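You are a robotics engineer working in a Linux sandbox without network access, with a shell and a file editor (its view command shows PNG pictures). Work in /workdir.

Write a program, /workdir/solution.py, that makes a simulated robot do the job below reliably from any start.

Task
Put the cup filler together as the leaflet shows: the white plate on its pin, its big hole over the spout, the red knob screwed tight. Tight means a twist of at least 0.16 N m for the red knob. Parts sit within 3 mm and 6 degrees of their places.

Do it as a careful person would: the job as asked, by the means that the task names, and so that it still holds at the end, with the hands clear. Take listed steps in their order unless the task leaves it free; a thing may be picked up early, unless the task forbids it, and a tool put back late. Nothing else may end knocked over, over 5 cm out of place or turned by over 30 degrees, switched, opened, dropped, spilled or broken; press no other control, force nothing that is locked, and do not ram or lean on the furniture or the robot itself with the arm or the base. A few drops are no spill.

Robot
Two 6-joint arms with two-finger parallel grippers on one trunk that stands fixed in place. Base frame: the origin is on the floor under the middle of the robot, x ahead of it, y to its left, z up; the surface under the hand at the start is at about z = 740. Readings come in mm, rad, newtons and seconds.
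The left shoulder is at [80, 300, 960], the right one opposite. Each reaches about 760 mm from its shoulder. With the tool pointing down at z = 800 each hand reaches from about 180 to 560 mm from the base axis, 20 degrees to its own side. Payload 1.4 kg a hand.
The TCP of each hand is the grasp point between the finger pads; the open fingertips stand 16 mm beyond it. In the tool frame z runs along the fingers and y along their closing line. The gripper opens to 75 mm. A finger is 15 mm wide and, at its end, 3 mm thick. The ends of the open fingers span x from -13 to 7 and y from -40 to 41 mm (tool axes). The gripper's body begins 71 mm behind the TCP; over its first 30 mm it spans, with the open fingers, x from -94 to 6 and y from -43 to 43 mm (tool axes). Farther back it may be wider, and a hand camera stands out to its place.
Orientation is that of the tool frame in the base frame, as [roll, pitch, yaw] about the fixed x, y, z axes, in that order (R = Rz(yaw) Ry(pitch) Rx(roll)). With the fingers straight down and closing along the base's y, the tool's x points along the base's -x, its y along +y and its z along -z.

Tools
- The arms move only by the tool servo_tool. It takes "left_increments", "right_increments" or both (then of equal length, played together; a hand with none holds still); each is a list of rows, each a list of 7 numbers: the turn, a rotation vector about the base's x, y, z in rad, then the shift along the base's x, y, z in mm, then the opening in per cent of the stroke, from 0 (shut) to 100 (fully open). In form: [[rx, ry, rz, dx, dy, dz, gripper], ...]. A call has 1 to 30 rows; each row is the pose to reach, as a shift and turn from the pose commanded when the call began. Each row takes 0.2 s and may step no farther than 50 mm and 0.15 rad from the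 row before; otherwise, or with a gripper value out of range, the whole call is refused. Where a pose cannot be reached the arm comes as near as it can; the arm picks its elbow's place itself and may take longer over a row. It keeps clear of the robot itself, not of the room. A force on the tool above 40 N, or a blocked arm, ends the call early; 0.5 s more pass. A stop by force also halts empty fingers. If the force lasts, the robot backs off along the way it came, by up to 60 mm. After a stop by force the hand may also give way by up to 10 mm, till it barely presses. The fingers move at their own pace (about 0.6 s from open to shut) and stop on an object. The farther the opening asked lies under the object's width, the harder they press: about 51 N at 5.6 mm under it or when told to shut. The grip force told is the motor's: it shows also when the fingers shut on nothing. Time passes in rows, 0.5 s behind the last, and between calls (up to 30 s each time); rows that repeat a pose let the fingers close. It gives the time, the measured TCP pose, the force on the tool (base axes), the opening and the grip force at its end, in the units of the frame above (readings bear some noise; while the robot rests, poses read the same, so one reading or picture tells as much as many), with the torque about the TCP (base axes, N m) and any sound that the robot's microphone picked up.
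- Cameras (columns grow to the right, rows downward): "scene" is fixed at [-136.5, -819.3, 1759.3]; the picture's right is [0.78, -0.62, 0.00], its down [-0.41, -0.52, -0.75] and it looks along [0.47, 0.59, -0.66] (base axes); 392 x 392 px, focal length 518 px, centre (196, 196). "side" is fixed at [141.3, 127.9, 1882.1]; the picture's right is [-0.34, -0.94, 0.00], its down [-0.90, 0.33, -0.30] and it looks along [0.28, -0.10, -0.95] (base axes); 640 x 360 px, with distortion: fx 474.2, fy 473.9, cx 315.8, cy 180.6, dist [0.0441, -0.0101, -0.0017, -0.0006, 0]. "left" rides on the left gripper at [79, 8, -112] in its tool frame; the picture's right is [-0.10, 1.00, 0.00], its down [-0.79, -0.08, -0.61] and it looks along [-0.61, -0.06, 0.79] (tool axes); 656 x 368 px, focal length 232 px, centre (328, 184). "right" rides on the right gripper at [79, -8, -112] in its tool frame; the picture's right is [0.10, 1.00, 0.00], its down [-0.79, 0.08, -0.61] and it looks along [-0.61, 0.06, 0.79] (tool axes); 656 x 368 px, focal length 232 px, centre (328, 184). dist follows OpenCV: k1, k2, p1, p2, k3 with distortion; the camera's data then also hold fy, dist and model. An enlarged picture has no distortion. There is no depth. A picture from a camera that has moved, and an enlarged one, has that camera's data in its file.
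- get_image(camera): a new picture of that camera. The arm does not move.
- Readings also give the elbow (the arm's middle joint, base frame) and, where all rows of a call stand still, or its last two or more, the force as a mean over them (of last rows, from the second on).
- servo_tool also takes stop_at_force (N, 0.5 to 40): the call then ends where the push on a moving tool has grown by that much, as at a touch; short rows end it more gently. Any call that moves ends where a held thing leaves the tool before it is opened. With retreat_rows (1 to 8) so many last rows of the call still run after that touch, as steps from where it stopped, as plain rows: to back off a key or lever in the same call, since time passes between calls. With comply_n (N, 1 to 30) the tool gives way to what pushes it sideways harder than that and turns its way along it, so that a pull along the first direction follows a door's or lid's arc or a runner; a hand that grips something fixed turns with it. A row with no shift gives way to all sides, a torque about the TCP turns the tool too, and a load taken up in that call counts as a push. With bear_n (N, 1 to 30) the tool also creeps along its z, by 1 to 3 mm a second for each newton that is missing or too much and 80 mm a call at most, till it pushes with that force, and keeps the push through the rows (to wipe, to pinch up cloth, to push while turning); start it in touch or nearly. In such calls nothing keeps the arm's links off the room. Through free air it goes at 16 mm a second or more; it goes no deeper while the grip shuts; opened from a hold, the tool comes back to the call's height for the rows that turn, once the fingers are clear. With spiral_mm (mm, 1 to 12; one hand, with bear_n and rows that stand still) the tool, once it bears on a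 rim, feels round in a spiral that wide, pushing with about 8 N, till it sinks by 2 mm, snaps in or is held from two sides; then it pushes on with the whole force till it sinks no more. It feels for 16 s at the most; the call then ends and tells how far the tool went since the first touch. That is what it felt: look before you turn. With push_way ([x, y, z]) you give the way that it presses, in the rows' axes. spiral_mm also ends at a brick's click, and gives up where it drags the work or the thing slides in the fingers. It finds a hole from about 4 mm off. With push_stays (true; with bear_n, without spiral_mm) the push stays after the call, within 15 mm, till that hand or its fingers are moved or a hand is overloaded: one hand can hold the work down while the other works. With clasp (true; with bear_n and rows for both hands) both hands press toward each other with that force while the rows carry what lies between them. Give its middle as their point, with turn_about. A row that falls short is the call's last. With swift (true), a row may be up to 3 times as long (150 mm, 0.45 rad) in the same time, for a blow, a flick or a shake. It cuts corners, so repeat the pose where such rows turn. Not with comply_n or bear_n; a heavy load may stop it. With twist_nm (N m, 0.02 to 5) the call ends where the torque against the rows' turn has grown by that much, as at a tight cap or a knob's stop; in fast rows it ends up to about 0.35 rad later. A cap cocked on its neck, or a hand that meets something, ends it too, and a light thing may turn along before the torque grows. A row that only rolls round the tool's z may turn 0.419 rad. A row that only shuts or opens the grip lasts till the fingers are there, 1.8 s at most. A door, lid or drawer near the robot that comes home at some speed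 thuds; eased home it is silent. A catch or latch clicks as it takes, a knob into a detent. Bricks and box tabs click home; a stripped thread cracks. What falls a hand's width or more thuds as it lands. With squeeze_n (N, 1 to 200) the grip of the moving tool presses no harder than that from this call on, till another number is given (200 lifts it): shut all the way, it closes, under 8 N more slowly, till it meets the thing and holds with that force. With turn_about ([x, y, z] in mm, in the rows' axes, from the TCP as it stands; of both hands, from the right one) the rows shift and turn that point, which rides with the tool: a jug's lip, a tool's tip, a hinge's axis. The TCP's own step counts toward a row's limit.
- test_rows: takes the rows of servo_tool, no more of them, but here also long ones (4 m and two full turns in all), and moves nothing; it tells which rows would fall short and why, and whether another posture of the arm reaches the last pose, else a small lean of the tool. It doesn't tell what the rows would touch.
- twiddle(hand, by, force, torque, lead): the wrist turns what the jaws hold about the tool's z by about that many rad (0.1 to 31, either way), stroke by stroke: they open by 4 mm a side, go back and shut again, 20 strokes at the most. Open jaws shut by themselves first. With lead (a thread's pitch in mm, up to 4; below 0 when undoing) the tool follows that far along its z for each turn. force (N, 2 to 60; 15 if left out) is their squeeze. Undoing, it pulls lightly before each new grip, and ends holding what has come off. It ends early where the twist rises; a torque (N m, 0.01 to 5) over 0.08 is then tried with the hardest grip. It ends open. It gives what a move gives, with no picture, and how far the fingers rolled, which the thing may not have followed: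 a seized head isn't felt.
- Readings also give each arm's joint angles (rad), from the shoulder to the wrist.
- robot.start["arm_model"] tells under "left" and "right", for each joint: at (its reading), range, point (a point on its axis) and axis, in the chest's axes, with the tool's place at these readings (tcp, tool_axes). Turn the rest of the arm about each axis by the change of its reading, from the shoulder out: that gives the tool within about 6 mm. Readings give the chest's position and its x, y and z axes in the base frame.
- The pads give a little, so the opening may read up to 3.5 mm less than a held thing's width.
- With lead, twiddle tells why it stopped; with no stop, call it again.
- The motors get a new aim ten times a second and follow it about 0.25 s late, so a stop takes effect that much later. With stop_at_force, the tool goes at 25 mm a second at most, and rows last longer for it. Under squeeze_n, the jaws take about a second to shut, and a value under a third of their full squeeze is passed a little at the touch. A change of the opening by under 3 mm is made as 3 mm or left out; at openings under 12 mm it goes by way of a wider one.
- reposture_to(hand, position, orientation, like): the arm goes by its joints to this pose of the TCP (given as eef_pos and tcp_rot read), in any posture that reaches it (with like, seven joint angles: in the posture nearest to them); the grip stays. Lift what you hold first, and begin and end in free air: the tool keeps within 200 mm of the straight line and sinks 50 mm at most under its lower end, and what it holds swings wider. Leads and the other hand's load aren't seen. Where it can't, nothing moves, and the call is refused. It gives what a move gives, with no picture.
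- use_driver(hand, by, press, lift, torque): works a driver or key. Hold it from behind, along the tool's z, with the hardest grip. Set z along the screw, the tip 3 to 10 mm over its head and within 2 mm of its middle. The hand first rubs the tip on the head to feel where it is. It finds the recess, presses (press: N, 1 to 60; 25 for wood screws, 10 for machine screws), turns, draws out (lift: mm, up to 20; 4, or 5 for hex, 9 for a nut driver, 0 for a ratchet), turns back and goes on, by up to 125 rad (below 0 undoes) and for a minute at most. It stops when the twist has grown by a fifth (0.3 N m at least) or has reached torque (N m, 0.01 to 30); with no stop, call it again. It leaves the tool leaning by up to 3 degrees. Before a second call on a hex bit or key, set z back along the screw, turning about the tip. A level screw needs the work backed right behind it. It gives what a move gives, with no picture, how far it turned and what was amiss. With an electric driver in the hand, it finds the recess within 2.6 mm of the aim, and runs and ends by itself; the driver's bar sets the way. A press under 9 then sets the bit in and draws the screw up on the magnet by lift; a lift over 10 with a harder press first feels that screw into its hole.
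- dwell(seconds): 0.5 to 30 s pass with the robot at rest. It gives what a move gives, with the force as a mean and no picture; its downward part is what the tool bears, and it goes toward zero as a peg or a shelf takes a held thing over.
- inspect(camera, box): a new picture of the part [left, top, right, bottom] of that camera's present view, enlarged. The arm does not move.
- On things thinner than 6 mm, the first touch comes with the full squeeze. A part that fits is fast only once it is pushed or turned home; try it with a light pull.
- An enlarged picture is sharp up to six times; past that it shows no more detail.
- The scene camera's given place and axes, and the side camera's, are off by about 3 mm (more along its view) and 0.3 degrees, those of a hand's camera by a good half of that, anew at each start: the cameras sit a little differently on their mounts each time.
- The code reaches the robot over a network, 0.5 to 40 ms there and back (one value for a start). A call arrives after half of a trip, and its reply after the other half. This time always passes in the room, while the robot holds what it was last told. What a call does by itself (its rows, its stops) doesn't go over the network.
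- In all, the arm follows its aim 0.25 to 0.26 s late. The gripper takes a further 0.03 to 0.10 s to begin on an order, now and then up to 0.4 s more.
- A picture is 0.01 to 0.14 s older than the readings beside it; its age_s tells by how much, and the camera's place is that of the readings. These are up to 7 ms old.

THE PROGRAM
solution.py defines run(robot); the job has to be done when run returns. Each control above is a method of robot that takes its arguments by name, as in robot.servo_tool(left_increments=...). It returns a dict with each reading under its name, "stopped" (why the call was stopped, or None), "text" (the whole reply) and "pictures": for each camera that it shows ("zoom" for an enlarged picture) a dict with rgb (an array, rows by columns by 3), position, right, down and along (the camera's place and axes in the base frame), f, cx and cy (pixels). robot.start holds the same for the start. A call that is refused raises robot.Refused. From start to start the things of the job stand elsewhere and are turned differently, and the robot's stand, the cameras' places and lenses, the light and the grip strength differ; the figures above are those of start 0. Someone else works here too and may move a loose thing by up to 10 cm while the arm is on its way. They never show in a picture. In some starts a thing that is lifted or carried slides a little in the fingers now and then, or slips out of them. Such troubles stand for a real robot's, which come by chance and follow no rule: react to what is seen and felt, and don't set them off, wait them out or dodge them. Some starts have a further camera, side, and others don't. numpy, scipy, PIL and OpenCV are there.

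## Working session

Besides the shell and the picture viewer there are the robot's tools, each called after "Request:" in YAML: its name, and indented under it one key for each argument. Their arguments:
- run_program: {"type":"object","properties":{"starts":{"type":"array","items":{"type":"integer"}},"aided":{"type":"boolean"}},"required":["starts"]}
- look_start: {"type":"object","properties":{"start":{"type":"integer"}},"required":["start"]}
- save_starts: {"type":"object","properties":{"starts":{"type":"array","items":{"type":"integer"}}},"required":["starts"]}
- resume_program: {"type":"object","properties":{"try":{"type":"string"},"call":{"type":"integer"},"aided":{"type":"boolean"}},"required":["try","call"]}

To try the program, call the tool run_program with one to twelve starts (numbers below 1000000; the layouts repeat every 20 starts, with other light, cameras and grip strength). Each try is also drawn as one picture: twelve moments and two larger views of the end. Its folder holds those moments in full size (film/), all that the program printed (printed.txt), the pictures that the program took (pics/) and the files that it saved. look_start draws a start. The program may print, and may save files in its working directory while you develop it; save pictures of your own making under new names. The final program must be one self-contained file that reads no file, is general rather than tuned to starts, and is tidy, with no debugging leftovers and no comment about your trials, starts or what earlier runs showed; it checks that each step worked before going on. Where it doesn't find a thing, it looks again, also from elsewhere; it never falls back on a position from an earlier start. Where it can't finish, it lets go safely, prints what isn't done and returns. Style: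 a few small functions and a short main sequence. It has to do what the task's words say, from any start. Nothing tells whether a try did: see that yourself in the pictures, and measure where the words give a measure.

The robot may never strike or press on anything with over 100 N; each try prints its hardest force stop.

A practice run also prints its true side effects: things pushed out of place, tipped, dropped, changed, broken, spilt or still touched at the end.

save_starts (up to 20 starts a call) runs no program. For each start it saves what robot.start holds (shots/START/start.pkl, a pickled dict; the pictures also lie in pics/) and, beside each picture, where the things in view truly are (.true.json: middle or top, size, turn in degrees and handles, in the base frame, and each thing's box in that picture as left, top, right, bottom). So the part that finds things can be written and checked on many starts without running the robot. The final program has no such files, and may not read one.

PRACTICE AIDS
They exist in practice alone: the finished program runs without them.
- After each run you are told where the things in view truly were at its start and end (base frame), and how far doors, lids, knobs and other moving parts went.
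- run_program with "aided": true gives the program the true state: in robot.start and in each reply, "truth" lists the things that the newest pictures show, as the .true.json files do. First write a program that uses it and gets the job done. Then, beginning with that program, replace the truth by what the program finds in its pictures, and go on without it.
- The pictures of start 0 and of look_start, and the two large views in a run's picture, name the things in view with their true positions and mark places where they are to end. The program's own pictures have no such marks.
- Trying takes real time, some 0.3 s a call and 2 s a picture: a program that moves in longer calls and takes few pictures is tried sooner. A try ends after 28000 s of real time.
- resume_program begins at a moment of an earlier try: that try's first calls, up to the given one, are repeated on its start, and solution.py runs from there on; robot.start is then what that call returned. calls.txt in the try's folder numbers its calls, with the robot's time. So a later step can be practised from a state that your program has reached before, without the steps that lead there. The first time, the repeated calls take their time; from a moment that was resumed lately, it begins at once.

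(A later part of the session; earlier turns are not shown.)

```bash
cd /workdir && cat src/a_geometry.py src/b_shapes.py src/c_models.py
```

```text
"""Assemble the cup filler: spout, plate, wheel, four cups, knob, bridge, hopper.

The arms' readings are too coarse for the fits, so every move is steered by the hand
cameras: solid models of the machine and its parts are fitted to the edges in the pictures.
Lengths are in mm, angles in rad, poses are 4 x 4 matrices in the base frame.
"""
import cv2
import numpy as np
from numpy.linalg import inv, norm
from scipy.spatial.transform import Rotation

DEG = np.pi / 180
UP = np.array([0.0, 0.0, 1.0])


class Trouble(Exception):
    """A step did not work out."""


# ---------------------------------------------------------------- poses

def turn(vector):
    return cv2.Rodrigues(np.asarray(vector, float))[0]


def turn_of(R):
    return Rotation.from_matrix(R[:3, :3]).as_rotvec()


def pose(R=np.eye(3), p=(0, 0, 0)):
    T = np.eye(4)
    T[:3, :3], T[:3, 3] = R, p
    return T


def at(x=0, y=0, z=0, yaw=0):
    return pose(turn([0, 0, yaw]), (x, y, z))


def apply(T, P):
    return np.asarray(P, float) @ T[:3, :3].T + T[:3, 3]


def unit(v):
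    return v / np.maximum(norm(v, axis=-1, keepdims=True), 1e-9)


def nudged(T, twist, pivot=None):
    """T turned by twist[:3] about the pivot (its own origin if none) and shifted by twist[3:]."""
    pivot = T[:3, 3] if pivot is None else pivot
    R = turn(twist[:3])
    return pose(R, pivot - R @ pivot + twist[3:]) @ T


def twist_between(A, B):
    """The twist that nudges pose A to pose B."""
    return np.r_[turn_of(B[:3, :3] @ A[:3, :3].T), B[:3, 3] - A[:3, 3]]


def yaw_of(T):
    return np.arctan2(T[1, 0] - T[0, 1], T[0, 0] + T[1, 1])


def tilt_of(T):
    return np.arccos(np.clip(T[2, 2], -1, 1))


def wrap(angle, period=2 * np.pi):
    return (angle + period / 2) % period - period / 2


def tool(p, heading, lean):
    """A tool pose with a level closing line, whose fingers lean from straight down toward the heading."""
    return pose(turn([0, 0, heading]) @ turn([0, -lean, 0]) @ np.diag([-1.0, 1, -1]), p)


# ---------------------------------------------------------------- solid models

def solid(z0, z1, r0, r1=None, x=0, y=0, hx=0, hy=0, lobes=0, hole=0, rims='bt'):
    """An upright cone, or a box of half sizes hx, hy grown by the radius. rims: which outlines show."""
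    return dict(z0=z0, z1=z1, r0=r0, r1=r0 if r1 is None else r1, x=x, y=y, hx=hx, hy=hy,
                lobes=lobes, hole=hole, rims=rims)


def has_corners(s):
    return s['hx'] > 0 and s['r1'] == 0


def rim_points(s, angle, level, corner=None):
    """Points of a solid's lower (level 0) or upper (level 1) outline."""
    corner = np.sign(np.c_[np.cos(angle), np.sin(angle)]) if corner is None else corner
    r = s['r%d' % level] + s['lobes'] * np.cos(8 * angle)
    return np.c_[s['x'] + corner[:, 0] * s['hx'] + r * np.cos(angle),
                 s['y'] + corner[:, 1] * s['hy'] + r * np.sin(angle),
                 np.full(len(angle), s['z%d' % level], float)]


def rim_samples(s, level, step):
    """Evenly spread points of that outline, with their tangents."""
    P, D = [], []
    if not s['hx']:
        n = 4 * int(np.clip(s['r0'] * np.pi / 2 / step, 3, 22))
        angle = (np.arange(n) + 0.5) * 2 * np.pi / n
        P.append(rim_points(s, angle, level))
        D.append(unit(rim_points(s, angle + 1e-4, level) - P[0]))
    for k, (nx, ny) in enumerate([(1, 0), (0, 1), (-1, 0), (0, -1)]):
        half = s['hy'] if nx else s['hx']
        if half:
            n = int(np.clip(2 * half / step, 3, 36))
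            t = (2 * np.arange(n) + 1) / n - 1
            P.append(rim_points(s, np.full(n, k * np.pi / 2), level, np.c_[nx + t * ny, ny + t * nx]))
            D.append(np.tile([-ny, nx, 0.0], (n, 1)))
    return np.vstack(P), np.vstack(D)


class Shape:
    """A union of solids less its holes; tells which edges a camera can see."""

    def __init__(self, solids, step=3.0):
        self.solids, self.step = solids, step
        self.table = {k: np.array([s[k] for s in solids], np.float32) for k in solids[0] if k != 'rims'}
        self.height = float(self.table['z1'].max())
        P, D, upper = [], [], []
        for s in solids:
            found = [rim_samples(s, level, step) + (level,) for level in (0, 1) if 'bt'[level] in s['rims']]
            if has_corners(s) and s['rims']:
                found.append(self.uprights(s, (np.arange(4) + 0.5) * np.pi / 2) + (0,))
            for p, d, level in found:
                P.append(p), D.append(d), upper.append(np.full(len(p), level == 1))
        P, D, upper = np.vstack(P), np.vstack(D), np.concatenate(upper)
        real = self.is_crease(P, D)
        self.P, self.D = P[real], D[real]
        self.tops = P[real & upper], D[real & upper]
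        self.bounds = np.array([P.min(0) - 1.5, P.max(0) + 1.5])

    def is_crease(self, P, D):
        a = unit(np.cross(D, np.where(np.abs(D[:, 2:]) < 0.5, UP, [1.0, 0, 0])))
        b = np.cross(D, a)
        inside = sum(self.distance(P + 0.5 * (a * np.cos(t) + b * np.sin(t))) < 0
                     for t in (np.arange(16) + 0.5) * np.pi / 8)
        return inside % 8 != 0

    def uprights(self, s, angle):
        low, high = rim_points(s, angle, 0), rim_points(s, angle, 1)
        n = int(np.clip((s['z1'] - s['z0']) / self.step * 1.3, 1, 30))
        t = (np.arange(n)[:, None] + 0.5) / n
        return (low[:, None] + (high - low)[:, None] * t).reshape(-1, 3), np.repeat(unit(high - low), n, 0)

    def edges(self, eye):
        """The creases, and the sides of the round solids as seen from the eye."""
        P, D = [self.P], [self.D]
        angle = np.arange(97) * np.pi / 48 + 0.01
        for s in self.solids:
            if not (s['hole'] or has_corners(s) or s['z1'] - s['z0'] < 2.5):
                low = rim_points(s, angle, 0)
                out = np.cross(rim_points(s, angle + 1e-4, 0) - low, rim_points(s, angle, 1) - low)
                facing = ((eye - low) * out).sum(1)
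                k = np.nonzero(facing[:-1] * facing[1:] < 0)[0]
                p, d = self.uprights(s, angle[k] + np.pi / 48 * facing[k] / (facing[k] - facing[k + 1]))
                P.append(p), D.append(d)
        return np.vstack(P), np.vstack(D)

    def distance(self, P):
        """Rough signed distance of points from the surface."""
        t, P = self.table, P.astype(np.float32)
        dx, dy, z = P[:, :1] - t['x'], P[:, 1:2] - t['y'], P[:, 2:]
        qx, qy = np.abs(dx) - t['hx'], np.abs(dy) - t['hy']
        r = t['r0'] + (t['r1'] - t['r0']) * np.clip((z - t['z0']) / (t['z1'] - t['z0']), 0, 1)
        if t['lobes'].any():
            r = r + t['lobes'] * np.cos(8 * np.arctan2(dy, dx))
        d = np.hypot(np.maximum(qx, 0), np.maximum(qy, 0)) + np.minimum(np.maximum(qx, qy), 0) - r
        d = np.maximum(d, np.maximum(t['z0'] - z, z - t['z1']) - t['hole'])
        hole = t['hole'] > 0
        body = d[:, ~hole].min(1)
        return np.maximum(body, -d[:, hole].min(1)) if hole.any() else body

    def hides(self, P, eye, margin=-0.12):
        """Whether the shape, grown by the margin, stands between each point and the eye."""
        way = unit(eye - P) + 1e-9
        walls = (self.bounds[:, None] - P) / way
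        t = np.maximum(walls.min(0).max(1), 0.8 + 3 * max(margin, 0))
        end = np.minimum(walls.max(0).min(1), norm(eye - P, axis=1))
        hidden, live = np.zeros(len(P), bool), np.nonzero(t < end)[0]
        while len(live):
            d = self.distance(P[live] + way[live] * t[live, None]) - margin
            hidden[live[d < 0]] = True
            t[live] += np.maximum(0.9 * d, np.minimum(0.7 + 0.04 * t[live], 2.5))
            live = live[(d >= 0) & (t[live] < end[live])]
        return hidden
# The machine's frame: origin on the table under the shaft, x from the spout's ring to the posts.
ARM = 48.0
QUARTERS = [(1, 0), (0, 1), (0, -1), (-1, 0)]
MACHINE = Shape(
    [solid(0, 6.5, 0, x=-4.6, hx=79.5, hy=117.6),
     solid(6.5, 102, 3, x=22.8, hx=35.8, hy=46.9, rims=''),
     solid(102, 103.7, 3, 2.2, x=22.8, hx=35.8, hy=46.9, rims='t'),
     solid(102, 105, 0, x=22.8, hx=34, hy=45, rims=''),
     solid(105, 145.4, 0, hx=6, hy=6),
     solid(145.4, 148.8, 1.6, 0, hx=4.4, hy=4.4, rims='t'),
     solid(148.8, 160.8, 3.9, rims=''),
     solid(160.8, 161.8, 3.9, 2.95, rims='t'),
     solid(105, 109.1, 2.95, x=20, y=-24),
     solid(109.1, 110.7, 2.95, 1.5, x=20, y=-24, rims='t'),
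     solid(59, 66, 24, x=-ARM),
     solid(59, 66, 17.1, x=-ARM, hole=1),
     solid(59, 66, 0, x=-19, hx=8, hy=8, rims='')]
    + [s for y in (-100, 100) for s in (solid(6.5, 138.9, 7.95, x=ARM, y=y, rims='t'),
                                        solid(138.9, 161, 5, x=ARM, y=y, rims=''),
                                        solid(161, 164.9, 5, 3, x=ARM, y=y, rims='t'))], 4)
SPOUT = Shape([solid(0, 1.5, 14.4, 15.9, rims=''), solid(1.5, 20.3, 15.9, rims='b'), solid(20.3, 31.9, 21.1, 25, rims='b'),
               solid(31.9, 57, 25, rims='t'), solid(31.9, 57, 21.8, hole=1, rims='t'),
               solid(20.3, 31.9, 13, 21.8, hole=1, rims=''), solid(0, 20.3, 13, hole=1, rims='b')])
PLATE = Shape([solid(0, 6, 76), solid(6, 22, 16), solid(0, 22, 9.3, hole=1),
               solid(0, 6, 17.9, x=-ARM, hole=1), solid(0, 6, 3.5, x=20, y=-24, hole=1)])
WHEEL = Shape([solid(0, 6, 76), solid(6, 21.2, 15, rims='b'), solid(21.2, 21.9, 15, 14.4, rims='t'),
               solid(0, 21.9, 0, hx=6.3, hy=6.3, hole=1)]
              + [solid(0, 6, 20.2, x=ARM * x, y=ARM * y, hole=1) for x, y in QUARTERS])
CUP = Shape([solid(0, 1.6, 17.6, 19.2, rims=''), solid(1.6, 21, 19.2, rims='b'), solid(21, 37, 22.7),
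             solid(0, 37, 15.8, hole=1)])
KNOB = Shape([solid(0, 0.85, 14.4, 15.3, lobes=0.62, rims=''), solid(0.85, 18.8, 15.3, lobes=0.62),
              solid(18.8, 20, 15.3, 14.2, lobes=0.62, rims='t'), solid(0, 20, 4.05, hole=1)], 2.5)
BRIDGE = Shape([solid(14.1, 24, 28), solid(14.1, 24, 11, hy=100), solid(14.1, 24, 21.1, hole=1)]
               + [s for y in (-100, 100) for s in (solid(0, 14.1, 11, y=y, rims='b'), solid(0, 24, 5.5, y=y, hole=1))])
HOPPER = Shape([solid(0, 1.5, 18.5, 20, rims=''), solid(1.5, 12, 20, rims='b'), solid(12, 17.5, 26.2),
                solid(17.5, 62, 21.7, 48.4, rims=''), solid(62, 92, 48.4, rims='t'),
                solid(62, 92, 45.2, hole=3, rims='t'),
                solid(17.5, 62, 18.7, 45.2, hole=1, rims='')])
TABLE = 740.0

# A finger in the tool frame: z, x of its front edge, thickness. Its back edge lies at x = 7.5.
FINGER = np.array([(15, -3, 3), (8, -10, 5), (0, -18, 7.5), (-10, -28, 10.5), (-20, -38, 14), (-35, -56, 20), (-55, -95, 29)])
PINCH = np.array([2.0, 0, 10])


def gripper(gap):
    """Corner points, in the tool frame, of the two fingers, the slide and the motor."""
    fingers = [[(x, side * (gap / 2 + y), z) for z, front, thick in FINGER
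                for x, y in ((7.5, 0), (7.5, thick), (front / 2, thick), (front, 0), (front, min(thick, 5)))]
               for side in (1, -1)]
    slide = [(x, y, z) for x in (6, -44, -94) for y in (-45, 0, 45) for z in (-57, -85)]
    motor = [(30 * np.cos(a) - 43, 30 * np.sin(a), z) for a in np.arange(8) * np.pi / 4 for z in (-85, -140, -190)]
    return [np.array(points, float) for points in (*fingers, slide, motor)]


def gripper_skin(gap):
    """Points spread over the gripper and its camera, in the tool frame."""
    z = np.r_[15:-20:-3.5, -20:-56:-7]
    front, thick = (np.interp(-z, -FINGER[:, 0], FINGER[:, k]) for k in (1, 2))
    skin = [np.c_[7.5 + (front - 7.5) * t, side * (gap / 2 + out * thick * min(1, 2.3 - 2 * t)), z]
            for t in np.linspace(0, 1, 6) for out in (0, 1) for side in (1, -1)]
    skin += [np.mgrid[-94:7:11, -45:46:10, -85:-56:28].reshape(3, -1).T, gripper(gap)[3],
             np.mgrid[70:101:15, -20:21:10, -135:-104:15].reshape(3, -1).T, np.mgrid[0:70:10, 0:1, -118:-117].reshape(3, -1).T]
    return np.vstack(skin)


class Kind:
    """A kind of part. period: the turn after which it looks the same (0: any). colour: a test on r, g, b
    relative to the table's. The fingers pinch it over this width at this spot (ahead, aside, up).
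    gates: the heights over its seat at which it meets a guide."""

    def __init__(self, name, shape, count, period, colour, width, spot, gates):
        self.name, self.shape, self.count, self.period, self.colour = name, shape, count, period * DEG, colour
        self.width, self.spot, self.gates = width, np.array(spot, float), gates
        self.size = norm(shape.P[:, :2], axis=1).max()


def grey(r, g, b):
    return (b > 1.06 * r) & (b < 1.7 * r) & (g > 0.35)


KINDS = SPOUT_KIND, PLATE_KIND, WHEEL_KIND, CUP_KIND, KNOB_KIND, BRIDGE_KIND, HOPPER_KIND = (
    Kind('spout', SPOUT, 1, 0, lambda r, g, b: (r > 1.2 * g) & (g > 1.35 * b), 50, (0, 0, 44), [20.3]),
    Kind('plate', PLATE, 1, 360, grey, 32, (0, 0, 16), [56.8, 43.8, 5.7]),
    Kind('wheel', WHEEL, 1, 90, grey, 30, (0, 0, 16), [34.8, 21.8]),
    Kind('cup', CUP, 4, 0, lambda r, g, b: (b > 2 * r) & (b > 1.4 * g), 45.4, (0, 0, 30), [21]),
    Kind('knob', KNOB, 1, 45, lambda r, g, b: (r > 1.6 * g) & (g < 1.35 * b), 30, (0, 0, 11.5), [12.9]),
    Kind('bridge', BRIDGE, 1, 180, lambda r, g, b: (r < 0.62) & (b < 0.8) & (b < 1.8 * r), 56, (0, 0, 20), [26]),
    Kind('hopper', HOPPER, 1, 0, grey, 6.5, (11, 45.3, 80), [12]))
```

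```bash
cd /workdir && cat src/d_vision.py src/e_arm.py
```

```text
# ---------------------------------------------------------------- fitting models to pictures

def doubt(tilt, yaw, xy, z):
    return np.array([tilt * DEG, tilt * DEG, yaw * DEG, xy, xy, z])


class Posed:
    """Something whose pose T is fitted. doubt: how far its pivot may be from where the anchor pose has it.
    After a fit, seen counts the edge points that were looked for and match is the share that was found."""

    def __init__(self, T, doubt=None, pivot=(0, 0, 0)):
        self.T, self.doubt, self.lever = T, doubt, at(*pivot)
        self.anchor = self.carrier = None
        self.match = self.seen = 0

    @property
    def pivot(self):
        return (self.T @ self.lever)[:3, 3]


class Body(Posed):
    def __init__(self, shape, T, doubt=None):
        super().__init__(T, doubt, (0, 0, shape.height / 2))
        self.shape = shape


class Shot(Posed):
    """Pictures from one place of a camera."""

    def __init__(self, views, T, doubt=None, pivot=(0, 0, 0)):
        super().__init__(T, doubt, pivot)
        self.views = views


class View:
    """One picture. Pixel coordinates count from the middle of the first pixel."""

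    def __init__(self, picture):
        self.rgb, self.f = picture['rgb'], picture['f']
        self.centre = np.array([picture['cx'], picture['cy']]) - 0.5
        u, _, w = np.linalg.svd(np.c_[picture['right'], picture['down'], picture['along']])
        self.told = pose(u @ w, picture['position'])
        self.size = np.array(self.rgb.shape[1::-1])
        self.smooth = cv2.GaussianBlur(self.rgb.astype(np.float32), (0, 0), 0.7)
        self.free = np.zeros(self.rgb.shape[:2], bool)
        self.free[4:-4, 4:-4] = True
        self.fields = {}

    def cover_gripper(self, T, gap, margin=2.0):
        """Ignore what a gripper at pose T, in the camera's frame, may hide of the thing that it holds."""
        mask, pieces, sideways = np.zeros(self.free.shape, np.uint8), gripper(gap), T[:3, 1] @ unit(T[:3, 3])
        if abs(sideways) > 0.5:
            del pieces[int(sideways < 0)]
        for Q in (apply(T, piece) for piece in pieces):
            Q = Q[Q[:, 2] > 25]
            if len(Q) > 2:
                outline = [cv2.convexHull(np.round(self.pixels(Q)).astype(np.int32))]
                cv2.fillPoly(mask, outline, 1)
                cv2.polylines(mask, outline, True, 1, int(2 * margin * self.f / Q[:, 2].max()) + 3)
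        self.free &= mask == 0
        return self

    def pixels(self, Q):
        """Where points given in the camera's frame appear."""
        return Q[..., :2] / np.maximum(Q[..., 2:], 1) * self.f + self.centre

    def index(self, uv):
        return (np.clip(uv[..., 1] + 0.5, 0, self.size[1] - 1).astype(int),
                np.clip(uv[..., 0] + 0.5, 0, self.size[0] - 1).astype(int))

    def field(self, reach):
        """For 12 directions, how clearly an edge of that direction passes within reach of each pixel."""
        if reach not in self.fields:
            gx, gy = (cv2.Sobel(self.smooth, -1, *d, scale=1 / 8) for d in ((1, 0), (0, 1)))
            xx, xy, yy = (gx * gx).mean(2), (gx * gy).mean(2), (gy * gy).mean(2)
            strength, angle = np.sqrt(xx + yy), 0.5 * np.arctan2(2 * xy, xx - yy)
            strength = np.clip((strength - 1.2) / 6, 0, 1) * strength / (cv2.dilate(strength, np.ones((3, 3))) + 1e-3)
            kernel = cv2.getStructuringElement(cv2.MORPH_ELLIPSE, (2 * (reach // 2) + 1,) * 2)
            F = np.array([cv2.GaussianBlur(cv2.dilate(strength * np.exp(-(wrap(angle - k * np.pi / 12, np.pi) / 0.3) ** 2),
                                                      kernel), (0, 0), 0.4 * reach) for k in range(12)])
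            self.fields[reach] = F - 0.7 * F.mean(0)
        return self.fields[reach]

    def support(self, poses, P, D, reach):
        """How well the edge points agree with the picture for each of many poses in the camera's frame."""
        scores, field = [], self.field(reach)
        for T in np.array_split(poses.astype(np.float32), len(poses) // 2000 + 1):
            R = T[:, :3, :3].transpose(0, 2, 1)
            Q = P.astype(np.float32) @ R + T[:, None, :3, 3]
            uv = self.pixels(Q)
            along = self.pixels(Q + 0.5 * D.astype(np.float32) @ R) - uv
            way = np.round(np.arctan2(along[..., 0], -along[..., 1]) * 12 / np.pi).astype(int) % 12
            row, col = self.index(uv)
            free = self.free[row, col]
            scores.append((field[way, row, col] * free).sum(1) / np.maximum(free.sum(1), 0.6 * len(P)))
        return np.concatenate(scores)

    def steps_across(self, uv, normal, reach):
        """Offsets and strengths of the three clearest steps in colour along each normal."""
        s = np.arange(-reach - 1.5, reach + 1.6, 0.5)
        line = uv[:, None] + normal[:, None] * s[:, None]
        along = (normal[:, ::-1] * [1, -1])[:, None]
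        colour = sum(cv2.remap(self.smooth, (line + k * along).astype(np.float32), None, cv2.INTER_LINEAR,
                               borderMode=cv2.BORDER_REPLICATE) for k in (-1.6, -0.5, 0.5, 1.6)) / 4
        slope = norm(colour[:, 2:] - colour[:, :-2], axis=2) / np.sqrt(3)
        slope = cv2.GaussianBlur(slope, (3, 1), 0)
        a, b, c = slope[:, :-2], slope[:, 1:-1], slope[:, 2:]
        peak = np.where((b > a) & (b >= c) & (b > 2.5), b, 0)
        offset = s[2:-2] + 0.25 * (a - c) / np.minimum(a - 2 * b + c, -1e-6)
        best = np.argsort(-peak, axis=1)[:, :3]
        return np.take_along_axis(offset, best, 1), np.take_along_axis(peak, best, 1)


def visible_edges(body, view, camera, others=()):
    """The body's edge points and tangents, in its own frame, that the view should show."""
    eye = apply(inv(body.T), camera[:3, 3])
    P, D = body.shape.edges(eye)
    Q = apply(inv(camera) @ body.T, P)
    ok = (Q[:, 2] > 20) & view.free[view.index(view.pixels(Q))] & (np.abs((unit(eye - P) * D).sum(1)) < 0.97)
    ok[ok] = ~body.shape.hides(P[ok], eye)
    for other in others:
        if other is not body:
            back = inv(other.T)
            ok[ok] = ~other.shape.hides(apply(back @ body.T, P[ok]), apply(back, camera[:3, 3]), 0.3)
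    return P[ok], D[ok]


class Track:
    """The edge points of one body in one view, with the steps in the picture that they may belong to."""

    def __init__(self, body, shot, view, others):
        self.body, self.shot, self.view = body, shot, view
        self.P, self.D = visible_edges(body, view, shot.T, others)

    def search(self, reach):
        T = inv(self.shot.T) @ self.body.T
        self.origin = self.view.pixels(apply(T, self.P))
        along = unit(self.view.pixels(apply(T, self.P + 0.05 * self.D)) - self.origin)
        self.normal = along[:, ::-1] * [-1, 1]
        self.offset, self.peak = self.view.steps_across(self.origin, self.normal, reach + 1)

    def misfit(self, reach):
        """Each point's distance from its step, its weight, its place, and the distance's gradient in space."""
        X = apply(self.body.T, self.P)
        Q = apply(inv(self.shot.T), X)
        gap = self.offset - ((self.view.pixels(Q) - self.origin) * self.normal).sum(1)[:, None]
        best = np.where(self.peak > 0, (gap / reach) ** 2 - 0.15 * np.log1p(self.peak), 1e9).argmin(1)[:, None]
        gap, peak = np.take_along_axis(gap, best, 1)[:, 0], np.take_along_axis(self.peak, best, 1)[:, 0]
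        weight = np.minimum(peak / 8, 1) * np.maximum(0, 1 - (gap / reach) ** 2) ** 2
        slope = np.c_[self.normal, -(self.normal * Q[:, :2]).sum(1) / Q[:, 2]] * self.view.f / Q[:, 2:]
        return gap, weight, X, slope @ self.shot.T[:3, :3].T


def refine(shots, bodies, others=(), reaches=(6, 4, 2.5, 1.6), held=()):
    """Move the cameras and bodies that are in doubt, and not held still, until the bodies' edges lie on the
    pictures' edges. A body with a carrier also moves along with that camera."""
    free = [t for t in shots + bodies if t.doubt is not None and t not in held]
    slot = {t: slice(6 * i, 6 * i + 6) for i, t in enumerate(free)}
    anchors = {t: t.T if t.anchor is None else t.anchor for t in free}
    for stage, reach in enumerate(reaches):
        if stage in (0, 3):
            tracks = [Track(b, s, v, [*bodies, *others]) for s in shots for v in s.views for b in bodies]
            tracks = [t for t in tracks if len(t.P)]
        for track in tracks:
            track.search(reach)
        for _ in range(3 if free else 0):
            H, g = np.zeros((6 * len(free),) * 2), np.zeros(6 * len(free))
            for t, k in slot.items():
                H[k, k] += np.diag(t.doubt ** -2.0)
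                g[k] += twist_between(t.T @ t.lever, anchors[t] @ t.lever) / t.doubt ** 2
            for track in tracks:
                gap, weight, X, slope = track.misfit(reach)
                J, weight = np.zeros((len(gap), len(g))), weight / (0.6 * reach) ** 2
                for t, sign in ((track.body, 1), (track.body.carrier, 1), (track.shot, -1)):
                    if t in slot:
                        J[:, slot[t]] += sign * np.c_[np.cross(X - t.pivot, slope), slope]
                H += J.T @ (J * weight[:, None])
                g += J.T @ (weight * gap)
            step = np.linalg.solve(H, g)
            moves = {t: nudged(np.eye(4), step[k], t.pivot) for t, k in slot.items()}
            for t in free:
                carried = moves.get(t.carrier, np.eye(4))
                t.T, anchors[t] = carried @ moves[t] @ t.T, carried @ anchors[t]
    weights = [track.misfit(1.6)[1] for track in tracks]
    for t in shots + bodies:
        own = [w for w, track in zip(weights, tracks) if t in (track.body, track.shot)]
        t.seen = sum(map(len, own))
        t.match = sum(w.sum() for w in own) / max(t.seen, 1)


def scatter(T, doubt, pivot, count):
    """Poses spread at random round T."""
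    twists = RANDOM.normal(size=(count, 6)) * doubt
    twists[0] = 0
    moves = np.tile(np.eye(4), (count, 1, 1))
    moves[:, :3, :3] = Rotation.from_rotvec(twists[:, :3]).as_matrix()
    moves[:, :3, 3] = pivot - moves[:, :3, :3] @ pivot + twists[:, 3:]
    return moves @ T


RANDOM = np.random.default_rng(0)


def thinned(P, D, count):
    k = np.linspace(0, len(P) - 1, min(count, len(P))).astype(int)
    return P[k], D[k]


def best_of(thing, starts, shot, bodies, others, reaches=(8, 6, 4, 2.5, 1.6)):
    """Refine the pose of a shot or body alone from several starts and keep the one that matches best."""
    anchor, results = thing.anchor, []
    thing.anchor = thing.T if anchor is None else anchor
    for T in starts:
        thing.T = T
        refine([shot], bodies, others, reaches, held=[t for t in [shot] + bodies if t is not thing])
        results.append((thing.match, thing.seen, thing.T))
    thing.match, thing.seen, thing.T = max(results, key=lambda r: r[0] * r[1] / (r[1] + 30))
    thing.anchor = anchor
    return thing.match


def likeliest(view, poses, P, D, reach, keep, bonus=0):
    """Indices of the best supported poses (in the camera's frame) that differ visibly from each other."""
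    order = np.argsort(-view.support(poses, P, D, reach) - bonus)[:200]
    uv = view.pixels(P[::4] @ poses[order, :3, :3].transpose(0, 2, 1) + poses[order, None, :3, 3])
    chosen = []
    for i in range(len(order)):
        if len(chosen) < keep and all(norm(uv[i] - uv[j], axis=1).mean() > reach for j in chosen):
            chosen.append(i)
    return order[chosen]


def outline(shot, bodies, others):
    """Some of the bodies' edge points and tangents that the shot should show, in the base frame."""
    edges = [(b.T, *visible_edges(b, shot.views[0], shot.T, [*bodies, *others])) for b in bodies]
    return thinned(np.vstack([apply(T, P) for T, P, _ in edges]), np.vstack([D @ T[:3, :3].T for T, _, D in edges]), 150)


def locate_camera(shot, bodies, others=(), count=12000):
    """Search the whole of the shot's doubt for the camera pose that shows the bodies as they are."""
    P, D = outline(shot, bodies, others)
    shot.match = 0.0
    if len(P) >= 60:
        cameras = scatter(shot.T, shot.doubt, shot.pivot, count)
        best_of(shot, cameras[likeliest(shot.views[0], inv(cameras), P, D, 6, 3)], shot, bodies, others)
    return shot.match


def locate_body(shot, body, others=(), count=6000, along=np.zeros(3)):
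    """Search the whole of the body's doubt, and some way along a line, for the pose in which the shot shows it."""
    view = shot.views[0]
    P, D = thinned(*visible_edges(body, view, shot.T, others), 140)
    body.match = 0.0
    if len(P) >= 20:
        poses = scatter(body.T, body.doubt, body.pivot, count)
        poses[:, :3, 3] += RANDOM.normal(size=(count, 1)) * along
        best_of(body, poses[likeliest(view, inv(shot.T) @ poses, P, D, 6, 4)], shot, [body], others)
    return body.match



def place_hand(own, across, part, bodies, others):
    """Find where a camera and the part that it carries stand, by its own view of the bodies and another of the part."""
    part.carrier, camera, carried, results = own, own.T, part.T, []
    for spread in (0, 1, 2.5):
        own.T, part.T, moves = camera, carried, np.eye(4)[None]
        P, D = outline(own, bodies, [part])
        if spread and len(P) > 20:
            moves, seen = scatter(moves[0], own.doubt * spread, own.pivot, 20000), outline(across, [part], bodies)
            bonus = 0.5 * across.views[0].support(inv(across.T) @ moves, *seen, 4) if len(seen[0]) > 10 else 0
            moves = moves[likeliest(own.views[0], inv(moves @ camera), P, D, 8, 3, bonus)]
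        for move in moves:
            own.T, part.T = move @ camera, move @ carried
            refine([own, across], bodies + [part], others, (9, 6, 4, 2.5), held=bodies + [across])
            results.append((own.match + part.match, own.T, part.T))
        if max(r[0] for r in results) > 1.35:
            break
    _, own.T, part.T = max(results, key=lambda r: r[0])
    part.carrier = None
# ---------------------------------------------------------------- the arms

STROKE = 75.0
LEVER = np.array([200.0, 200, 200, 1, 1, 1])


class Chain:
    """An arm's joints as the robot describes them."""

    def __init__(self, model, chest):
        self.joints = [i for i, axis in enumerate(model['axis']) if norm(axis) > 0.5]
        self.rest, self.limits, self.axes, self.points = (
            np.array(model[k], float)[self.joints] for k in ('at', 'range', 'axis', 'point'))
        self.axes, self.chest = unit(self.axes), chest
        self.tcp = pose(Rotation.from_matrix(np.transpose(model['tool_axes'])).as_matrix(), model['tcp'])
        self.shoulder = apply(chest, self.points[0])

    def forward(self, q):
        """The tool's pose, and its twist for each joint."""
        T, axes, points = self.chest, [], []
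        for axis, point, angle in zip(self.axes, self.points, q - self.rest):
            axes.append(T[:3, :3] @ axis), points.append(apply(T, point))
            R = turn(axis * angle)
            T = T @ pose(R, point - R @ point)
        T = T @ self.tcp
        return T, np.c_[axes, np.cross(axes, T[:3, 3] - points)].T

    def solve(self, goal, q):
        """Joint angles near q for the goal, and by how much they miss it."""
        for _ in range(25):
            T, J = self.forward(q)
            miss, J = twist_between(T, goal) * LEVER, J * LEVER[:, None]
            if norm(miss) < 0.02:
                break
            step = np.linalg.solve(J.T @ J + 25 * np.eye(6), J.T @ miss)
            q = q + step * min(1, 0.4 / np.abs(step).max())
        return q, norm(miss)


class Arm:
    """One arm. It learns from sightings how its true pose T differs from its readings, and moves by true poses."""

    PRIOR = np.r_[[4 * DEG] * 6, doubt(0.5, 0.5, 30, 15), doubt(1, 1, 4, 4)]
    NOISE = doubt(0.5, 0.5, 2.5, 2.5)

    def __init__(self, robot, hand):
        start = robot.start
        self.robot, self.hand, self.side = robot, hand, 1 if hand == 'left' else -1
        self.chain = Chain(start['arm_model'][hand], pose(np.transpose(start['chest axes']), start['chest position']))
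        self.errors, self.spread, self.sightings = np.zeros(18), np.diag(self.PRIOR ** 2), []
        self.leftover, self.opening, self.load = (np.zeros(6), np.zeros(3)), STROKE, None
        self.take(start)
        self.mount = inv(self.read) @ View(start['pictures'][hand]).told

    def take(self, reply):
        value = {k[len(self.hand) + 1:]: v for k, v in reply.items() if k.startswith(self.hand + '_')}
        self.read = pose(Rotation.from_euler('xyz', value['tcp_rot']).as_matrix(), value['eef_pos'])
        self.q = self.chain.solve(self.read, np.array(value['joint angles'])[self.chain.joints])[0]
        self.gap, self.force, self.torque = value['finger_gap'], value['wrist_force'], value['wrist_torque']
        self.reply, modelled = reply, self.model(self.q)[0]
        self.T = nudged(modelled, self.unmodelled(modelled))

    def mounts(self):
        return nudged(np.eye(4), self.errors[6:12], self.chain.shoulder), nudged(np.eye(4), self.errors[12:])

    def model(self, q):
        """The true pose at these readings, and its twist for each of the errors."""
        base, tip = self.mounts()
        T, J = self.chain.forward(q + self.errors[:6])
        T, by_base = base @ T @ tip, np.eye(6)
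        by_base[3:, :3] = np.cross(np.eye(3), T[:3, 3] - self.chain.shoulder).T
        return T, np.c_[J, by_base, np.kron(np.eye(2), T[:3, :3])]

    def unmodelled(self, T):
        """What the model missed at the last sighting, fading with the distance from there."""
        twist, where = self.leftover
        return twist * np.exp(-(norm(T[:3, 3] - where) / 200) ** 4)

    def sighted(self, T, learn=False):
        """Take note that the tool truly stands at T."""
        if learn:
            self.sightings = [s for s in self.sightings if norm(s[0] - self.q) > 0.2] + [(self.q, T)]
            for _ in range(3):
                H, g = np.diag(self.PRIOR ** -2), -self.errors / self.PRIOR ** 2
                for q, seen in self.sightings:
                    modelled, J = self.model(q)
                    H += (J.T / self.NOISE ** 2) @ J
                    g += (J.T / self.NOISE ** 2) @ twist_between(modelled, seen)
                self.spread = inv(H)
                self.errors += self.spread @ g
        self.T = T
        self.rely_on(self.q, T)

    def rely_on(self, q, T):
        self.leftover = twist_between(self.model(q)[0], T), T[:3, 3]

    def doubt(self):
        J = self.model(self.q)[1]
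        return np.sqrt(np.diag(J @ self.spread @ J.T) + (1.5 * self.NOISE) ** 2)

    def joints_for(self, T, q=None):
        """The joint readings at which the tool truly stands at T, and by how much they miss it."""
        base, tip = self.mounts()
        goal = inv(base) @ nudged(T, -self.unmodelled(T)) @ inv(tip)
        q, miss = self.chain.solve(goal, (self.q if q is None else q) + self.errors[:6])
        return q - self.errors[:6], miss

    def room(self, T):
        """How far, in rad, the joints stay from their limits and the elbow from straight at T."""
        q, miss = self.joints_for(T, self.chain.rest)
        limits = self.chain.limits
        return -1.0 if miss > 1 else min((q - limits[:, 0]).min(), (limits[:, 1] - q).min(), q[2] - 0.5)

    def play(self, twists, **options):
        rows = [[*map(float, twist), 100 * self.opening / STROKE] for twist in twists]
        self.take(self.robot.servo_tool(**{self.hand + '_increments': rows}, **options))
        return self.reply['stopped']

    def move(self, *poses, pace=35.0, rest=2, **options):
        """Go through these poses by pace mm a row; the other arm makes way if need be. Returns why it stopped, if so."""
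        path, q = [self.read], self.q
        for T in poses:
            q, last = self.joints_for(T, q)[0], path[-1]
            way = twist_between(last, self.chain.forward(q)[0])
            n = int(max(norm(way[3:]) / pace, norm(way[:3]) / 0.11) + 1)
            path += [nudged(last, way * k / n) for k in range(1, n + 1)]
        for _ in range(20):
            rows, path = path[1:29], path[28:]
            stopped = self.play([twist_between(self.read, T) for T in rows + rows[-1:] * rest], **options)
            if 'other arm' in self.reply['text']:
                self.mate.play([np.array([0, 0, 0, -10, -20 * self.side, 5]) * k for k in (1, 2, 2, 2)])
                path = rows + path[1:]
                nearest = int(np.argmin([norm(twist_between(self.read, T) * LEVER) for T in path]))
                path = [self.read, *path[nearest:]]
            if stopped or len(path) < 2:
                return stopped

    def grip(self, opening, squeeze=200):
        self.opening = float(np.clip(opening, 0, STROKE))
        self.play([np.zeros(6)] * 3, squeeze_n=squeeze)

    def holds(self):
        return self.load is not None and self.gap > 0.6 and abs(self.gap - self.load.kind.width) < 6

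    def check_hold(self):
        if self.load and self.load.source and not self.holds():
            raise Trouble(f'the {self.load.kind.name} is not in the fingers')

    def view(self, picture):
        return View(picture).cover_gripper(inv(self.mount), self.gap)

    def shot(self):
        """The camera's whole picture."""
        picture = self.robot.get_image(camera=self.hand)['pictures'][self.hand]
        self.wide = self.view(picture)
        return Shot([self.wide], self.T @ self.mount, self.doubt(), inv(self.mount)[:3, 3])

    def closeup(self, camera, point, radius):
        """An enlarged picture round a point, for the camera's true pose."""
        Q, size = apply(inv(camera), point), self.wide.size
        half = size / size[1] * np.clip(self.wide.f * radius / max(Q[2], 50), size[1] / 10, size[1] / 2.5)
        middle = np.clip(self.wide.pixels(Q), half, size - half)
        box = [int(v) for v in np.r_[middle - half, middle + half]]
        return self.view(self.robot.inspect(camera=self.hand, box=box)['pictures']['zoom'])

    def aimed(self, eye, target):
        """The tool pose that puts the camera at the eye, with the target clear of the fingers."""
        way = np.subtract(target, eye)
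        T = tool(eye, np.arctan2(way[1], way[0]), np.arctan2(norm(way[:2]), -way[2]) - 18 * DEG)
        return T @ at(*-self.mount[:3, 3])
```

```bash
cd /workdir && cat src/f_scene.py src/g_cell.py
```

```text
# ---------------------------------------------------------------- finding things

GRID = np.mgrid[180:860:5, -640:640:5].reshape(2, -1).T.astype(float)
ON_TABLE = doubt(0.05, 10, 8, 0.1)


class Part(Body):
    def __init__(self, kind, T):
        super().__init__(kind.shape, T)
        self.kind, self.held, self.source = kind, None, None
        self.unsure(ON_TABLE)

    def unsure(self, doubt):
        self.doubt = doubt * (1, 1, 1 if self.kind.period else 1e-3, 1, 1, 1)


def upright(xy, yaw):
    """Poses on the table."""
    T = np.tile(at(z=TABLE), (len(xy), 1, 1))
    T[:, :2, 3], T[:, :3, :3] = xy, Rotation.from_rotvec(np.outer(yaw, UP)).as_matrix()
    return T


def spot_machine(shot):
    """The machine as it stands before the shot's camera, found from the largest teal patch."""
    view = shot.views[0]
    r, g, b = np.moveaxis(view.smooth, 2, 0)
    teal = (g > 1.25 * r) & (b > 1.15 * r) & (b < 1.3 * g) & (g > 25) & view.free
    count, _, stats, middles = cv2.connectedComponentsWithStats(teal.astype(np.uint8))
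    if count < 2 or stats[1:, 4].max() < 150:
        return None
    patch = 1 + stats[1:, 4].argmax()
    ray = shot.T[:3, :3] @ np.r_[(middles[patch] - view.centre) / view.f, 1]
    for area in (11000, 8000, 14000):
        way = ray * view.f * np.sqrt(area * norm(ray) / stats[patch, 4])
        machine = Body(MACHINE, at(*(shot.T[:3, 3] + way - (20, 0, 60))), doubt(7, 8, 12, 12))
        if locate_body(shot, machine, count=50000, along=0.1 * way) > 0.5:
            return machine
    return None


def table_colours(view, camera):
    """The picture's r, g and b relative to the table's."""
    Q = apply(inv(camera), np.c_[GRID[::7], np.full(len(GRID[::7]), TABLE)])
    index = view.index(view.pixels(Q))
    shown = view.free[index] & (Q[:, 2] > 50) & (GRID[::7, 0] > 280) & (GRID[::7, 0] < 700)
    return np.moveaxis(view.smooth / np.median(view.smooth[index][shown], axis=0), 2, 0)


def spot_parts(shot, kind, colours, others):
    """Places on the table where the shot seems to show a part of this kind."""
    view, back = shot.views[0], inv(shot.T)
    mask = cv2.dilate((kind.colour(*colours) & view.free).astype(np.uint8), np.ones((3, 3)))
    near = cv2.dilate(mask, np.ones((25, 25))) & view.free
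    Q = apply(back, np.c_[GRID, np.full(len(GRID), TABLE + kind.shape.height)])
    places = GRID[(near[view.index(view.pixels(Q))] > 0) & (Q[:, 2] > 50) & (norm(Q, axis=1) < 650)]
    yaws = np.arange(0, max(kind.period, 0.01), 6.5 / min(kind.size, 111 if kind is BRIDGE_KIND else 40))
    poses = back @ upright(np.repeat(places, len(yaws), 0), np.tile(yaws, len(places)))
    P, D = thinned(*kind.shape.tops, 70)
    coloured = mask[view.index(view.pixels(P[3::7] @ poses[:, :3, :3].transpose(0, 2, 1) + poses[:, None, :3, 3]))]
    poses, found = poses[coloured.mean(1) > 0.55], []
    support = view.support(poses, P, D, 4) if len(poses) else np.zeros(0)
    while len(poses) and support.max() > 0.06 and len(found) < kind.count + 2:
        part = Part(kind, shot.T @ poses[support.argmax()])
        apart = norm(poses[:, :3, 3] - poses[support.argmax(), :3, 3], axis=1) > 20
        poses, support = poses[apart], support[apart]
        best_of(part, [part.T], shot, [part], others, (5, 3, 2, 1.6))
        found.append(part)
    return found
# ---------------------------------------------------------------- the work cell

# Camera places and aims for the left hand; the right hand's are mirrored.
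LOOKOUTS = [((170, 250, 1080), (500, 80, 780)), ((300, 130, 1020), (560, 170, 760)), ((330, 420, 1050), (560, 220, 760)),
            ((210, 330, 1080), (380, 270, 740))]
FURTHER_LOOKOUTS = [((190, 150, 1080), (340, 20, 740)), ((380, 300, 1090), (640, 330, 740)),
                    ((200, 380, 1080), (370, 440, 740)), ((340, 120, 1090), (600, 60, 740))]
SEATED = doubt(0.3, 2, 0.6, 0.6)
IN_HAND = doubt(2, 2, 2, 2)


def lifted(T, height):
    return at(z=height) @ T


def evidence(part):
    return (part.match - 0.4) * part.seen


class Cell:
    """The two arms and what they know of the things on the table."""

    def __init__(self, robot):
        left, right = self.arms = Arm(robot, 'left'), Arm(robot, 'right')
        left.mate, right.mate = right, left
        self.machine, self.mounted, self.loose = None, [], []

    def built(self):
        return [self.machine, *self.mounted] if self.machine else []

    def things(self, but=None):
        return [thing for thing in self.built() + self.loose if thing is not but]

    # Moving about

    def clearances(self, T, gap, things, load=None):
        """How far the hand at T, with its load, stays from the table and from each thing."""
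        P = gripper_skin(gap)
        slack = 0.06 * norm(P - PINCH, axis=1)
        if load:
            P = np.r_[P, apply(load.held, load.shape.P[::2])]
            slack = np.r_[slack, np.zeros(len(P) - len(slack))]
        P = apply(T, P)
        near = [thing for thing in things if norm(thing.T[:2, 3] - T[:2, 3]) < 340]
        return np.array([(P[:, 2] - TABLE - 1.5 * slack).min() + 5]
                        + [(thing.shape.distance(apply(inv(thing.T), P)) - slack).min() for thing in near])

    def headroom(self, arm, T):
        """The lowest level, from T up, at which the hand and its load are clear of everything."""
        margin = 18 if arm.load else 24
        clear = (h for h in range(0, 240, 10) if self.clearances(lifted(T, h), arm.gap, self.things(), arm.load).min() > margin)
        return T[2, 3] + next(clear, 240)

    def travel(self, arm, goal):
        """Take the hand to the goal above whatever is in the way; a load is carried no higher than need be."""
        start, way = arm.T, twist_between(arm.T, goal)
        path = [nudged(start, way * t) for t in np.linspace(0, 1, int(norm((way * LEVER)[:5]) / 22) + 2)]
        if arm.load:
            path[1:-1] = [lifted(T, min(start[2, 3], goal[2, 3]) - T[2, 3]) for T in path[1:-1]]
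        levels = [self.headroom(arm, T) for T in path]
        path = [lifted(T, min(max(levels[:i + 2]), max(levels[max(i - 1, 0):])) - T[2, 3]) for i, T in enumerate(path)]
        stopped = arm.move(*path, goal, pace=25 if arm.load else 40)
        arm.check_hold()
        if stopped:
            raise Trouble(f'the {arm.hand} arm was stopped on its way')

    def park(self, arm):
        self.go_look(arm, LOOKOUTS[-1])

    def post(self, arm, target):
        """Bring a hand's camera to where it sees the target from its side."""
        self.travel(arm, arm.aimed(target + (-120, 265 * arm.side, 150), target))

    def go_look(self, arm, lookout):
        self.travel(arm, arm.aimed(*(np.multiply(p, (1, arm.side, 1)) for p in lookout)))

    # Looking

    def locate(self, arm):
        """A shot whose camera is placed by the machine, or None; it also teaches the arm its errors."""
        shot = arm.shot()
        if not arm.sightings:
            seen = spot_machine(shot)
            if seen is None:
                return None
            self.machine = self.machine or Body(MACHINE, at(*seen.T[:2, 3], TABLE, yaw_of(seen.T)))
            shot.T = self.machine.T @ inv(seen.T) @ shot.T
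        elif locate_camera(shot, self.built(), self.loose) < 0.4:
            return None
        refine([shot], self.built(), self.loose, (2.5, 1.6), held=self.built())
        arm.sighted(shot.T @ inv(arm.mount), learn=shot.seen > 250)
        return shot

    def wanted(self, kind):
        return kind.count - sum(part.kind is kind for part in self.mounted)

    def sort_out(self, candidates):
        """Keep the best supported of the candidates that can stand side by side."""
        self.loose = []
        for part in sorted(candidates, key=evidence, reverse=True):
            inside = (thing.shape.distance(apply(inv(thing.T) @ part.T, part.shape.P)).min() < -2
                      or norm(thing.T[:3, 3] - part.T[:3, 3]) < 28 for thing in self.things())
            if sum(p.kind is part.kind for p in self.loose) < self.wanted(part.kind) and not any(inside):
                self.loose.append(part)

    def spot(self, shot):
        """The loose parts that the shot shows clearly and nearly whole."""
        view = shot.views[0]
        colours = table_colours(view, shot.T)
        found = [part for kind in KINDS if self.wanted(kind) for part in spot_parts(shot, kind, colours, self.built())]
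        return [part for part in found if part.match > 0.5 and part.seen > 50
                and view.free[view.index(view.pixels(apply(inv(shot.T) @ part.T, part.shape.P)))].mean() > 0.75]

    def survey(self):
        """Look over the table from several places until all loose parts are found."""
        candidates = []
        for count, lookout in enumerate(LOOKOUTS + FURTHER_LOOKOUTS, 1):
            for arm in self.arms:
                self.go_look(arm, lookout)
                shot = self.locate(arm)
                candidates += self.spot(shot) if shot else []
                self.park(arm)
            self.sort_out(candidates)
            if count >= len(LOOKOUTS) and len(self.loose) == sum(map(self.wanted, KINDS)):
                break
        if not all(arm.sightings for arm in self.arms):
            raise Trouble('the machine was not found')

    def relook(self, arm, part):
        """Fit a loose part afresh from the hand that is about to take it. Returns whether it is still there."""
        shot, before, things = arm.shot(), part.T, self.things(part)
        part.unsure(ON_TABLE + doubt(1, 0, 0, 3))
        locate_body(shot, part, things, 15000)
        level = at(*part.T[:2, 3], TABLE, yaw_of(part.T))
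        shot.T, part.T = level @ inv(part.T) @ shot.T, level
        shot.anchor = arm.T @ arm.mount
        part.unsure(ON_TABLE * 3)
        refine([shot], [part], things, (4, 2.5, 1.6))
        shot.views.append(arm.closeup(shot.T, part.pivot, 0.6 * part.kind.size + 25))
        refine([shot], [part], things, (4, 2.5, 1.6))
        if part.match < 0.42:
            part.T = before
            return False
        arm.sighted(shot.T @ inv(arm.mount))
        return True

    def watch(self, arm):
        """Fit the held part and the machine to fresh pictures from both hands."""
        arm.check_hold()
        part, helper, built = arm.load, arm.mate, self.built()
        own, across = shots = [arm.shot(), helper.shot()]
        across.views[0].cover_gripper(inv(across.T) @ arm.T, arm.gap, 4)
        for spread in (1, 3):
            part.T = arm.T @ part.held
            part.unsure(IN_HAND * spread)
            if locate_body(own, part, built, 3000 * spread ** 2) > 0.5:
                break
        part.unsure(IN_HAND)
        locate_camera(across, built, [part, *self.loose], 3000)
        place_hand(own, across, part, built, self.loose)
        for hand, shot in ((arm, own), (helper, across)):
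            shot.views.append(hand.closeup(shot.T, apply(part.T, (0, 0, 5)), 0.5 * part.kind.size + 35))
        across.views[1].cover_gripper(inv(across.T) @ own.T @ inv(arm.mount), arm.gap)
        fits = []
        while len(fits) < 2 and (not fits or part.match < 0.68):
            if fits:
                locate_body(across, part, built, 2000)
            part.carrier = own
            refine(shots, built + [part], self.loose, (7, 4, 2.5, 1.6, 1.2))
            part.carrier = None
            fits.append((part.match, part.T, own.T))
        part.match, part.T, own.T = max(fits, key=lambda fit: fit[0])
        if part.match < 0.33:
            raise Trouble(f'the {part.kind.name} is not seen in the fingers')
        for hand, shot in ((arm, own), (helper, across)):
            hand.sighted(shot.T @ inv(hand.mount), learn=shot.match > 0.55 and shot.seen > 400)
        part.held = inv(arm.T) @ part.T

    def confirm(self, part):
        """Whether the cameras of both hands, as they stand, show the part in place."""
        shots, seated, built = [arm.shot() for arm in self.arms], part.T, self.built()
        for arm, shot in zip(self.arms, shots):
            shot.views[0].cover_gripper(inv(shot.T) @ arm.mate.T, arm.mate.gap, 4)
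            locate_camera(shot, built + [part], self.loose, 3000)
            shot.views.append(arm.closeup(shot.T, part.pivot, 0.5 * part.kind.size + 35))
        part.unsure(doubt(1, 12, 1, 1.5))
        locate_body(shots[0], part, built, 2000)
        refine(shots, built + [part], self.loose, (4, 2.5, 1.6), held=built)
        miss, part.T = twist_between(seated, part.T), seated
        return part.match > 0.4 and norm(miss[3:]) < 3 and norm(miss[:2]) < 5 * DEG
```

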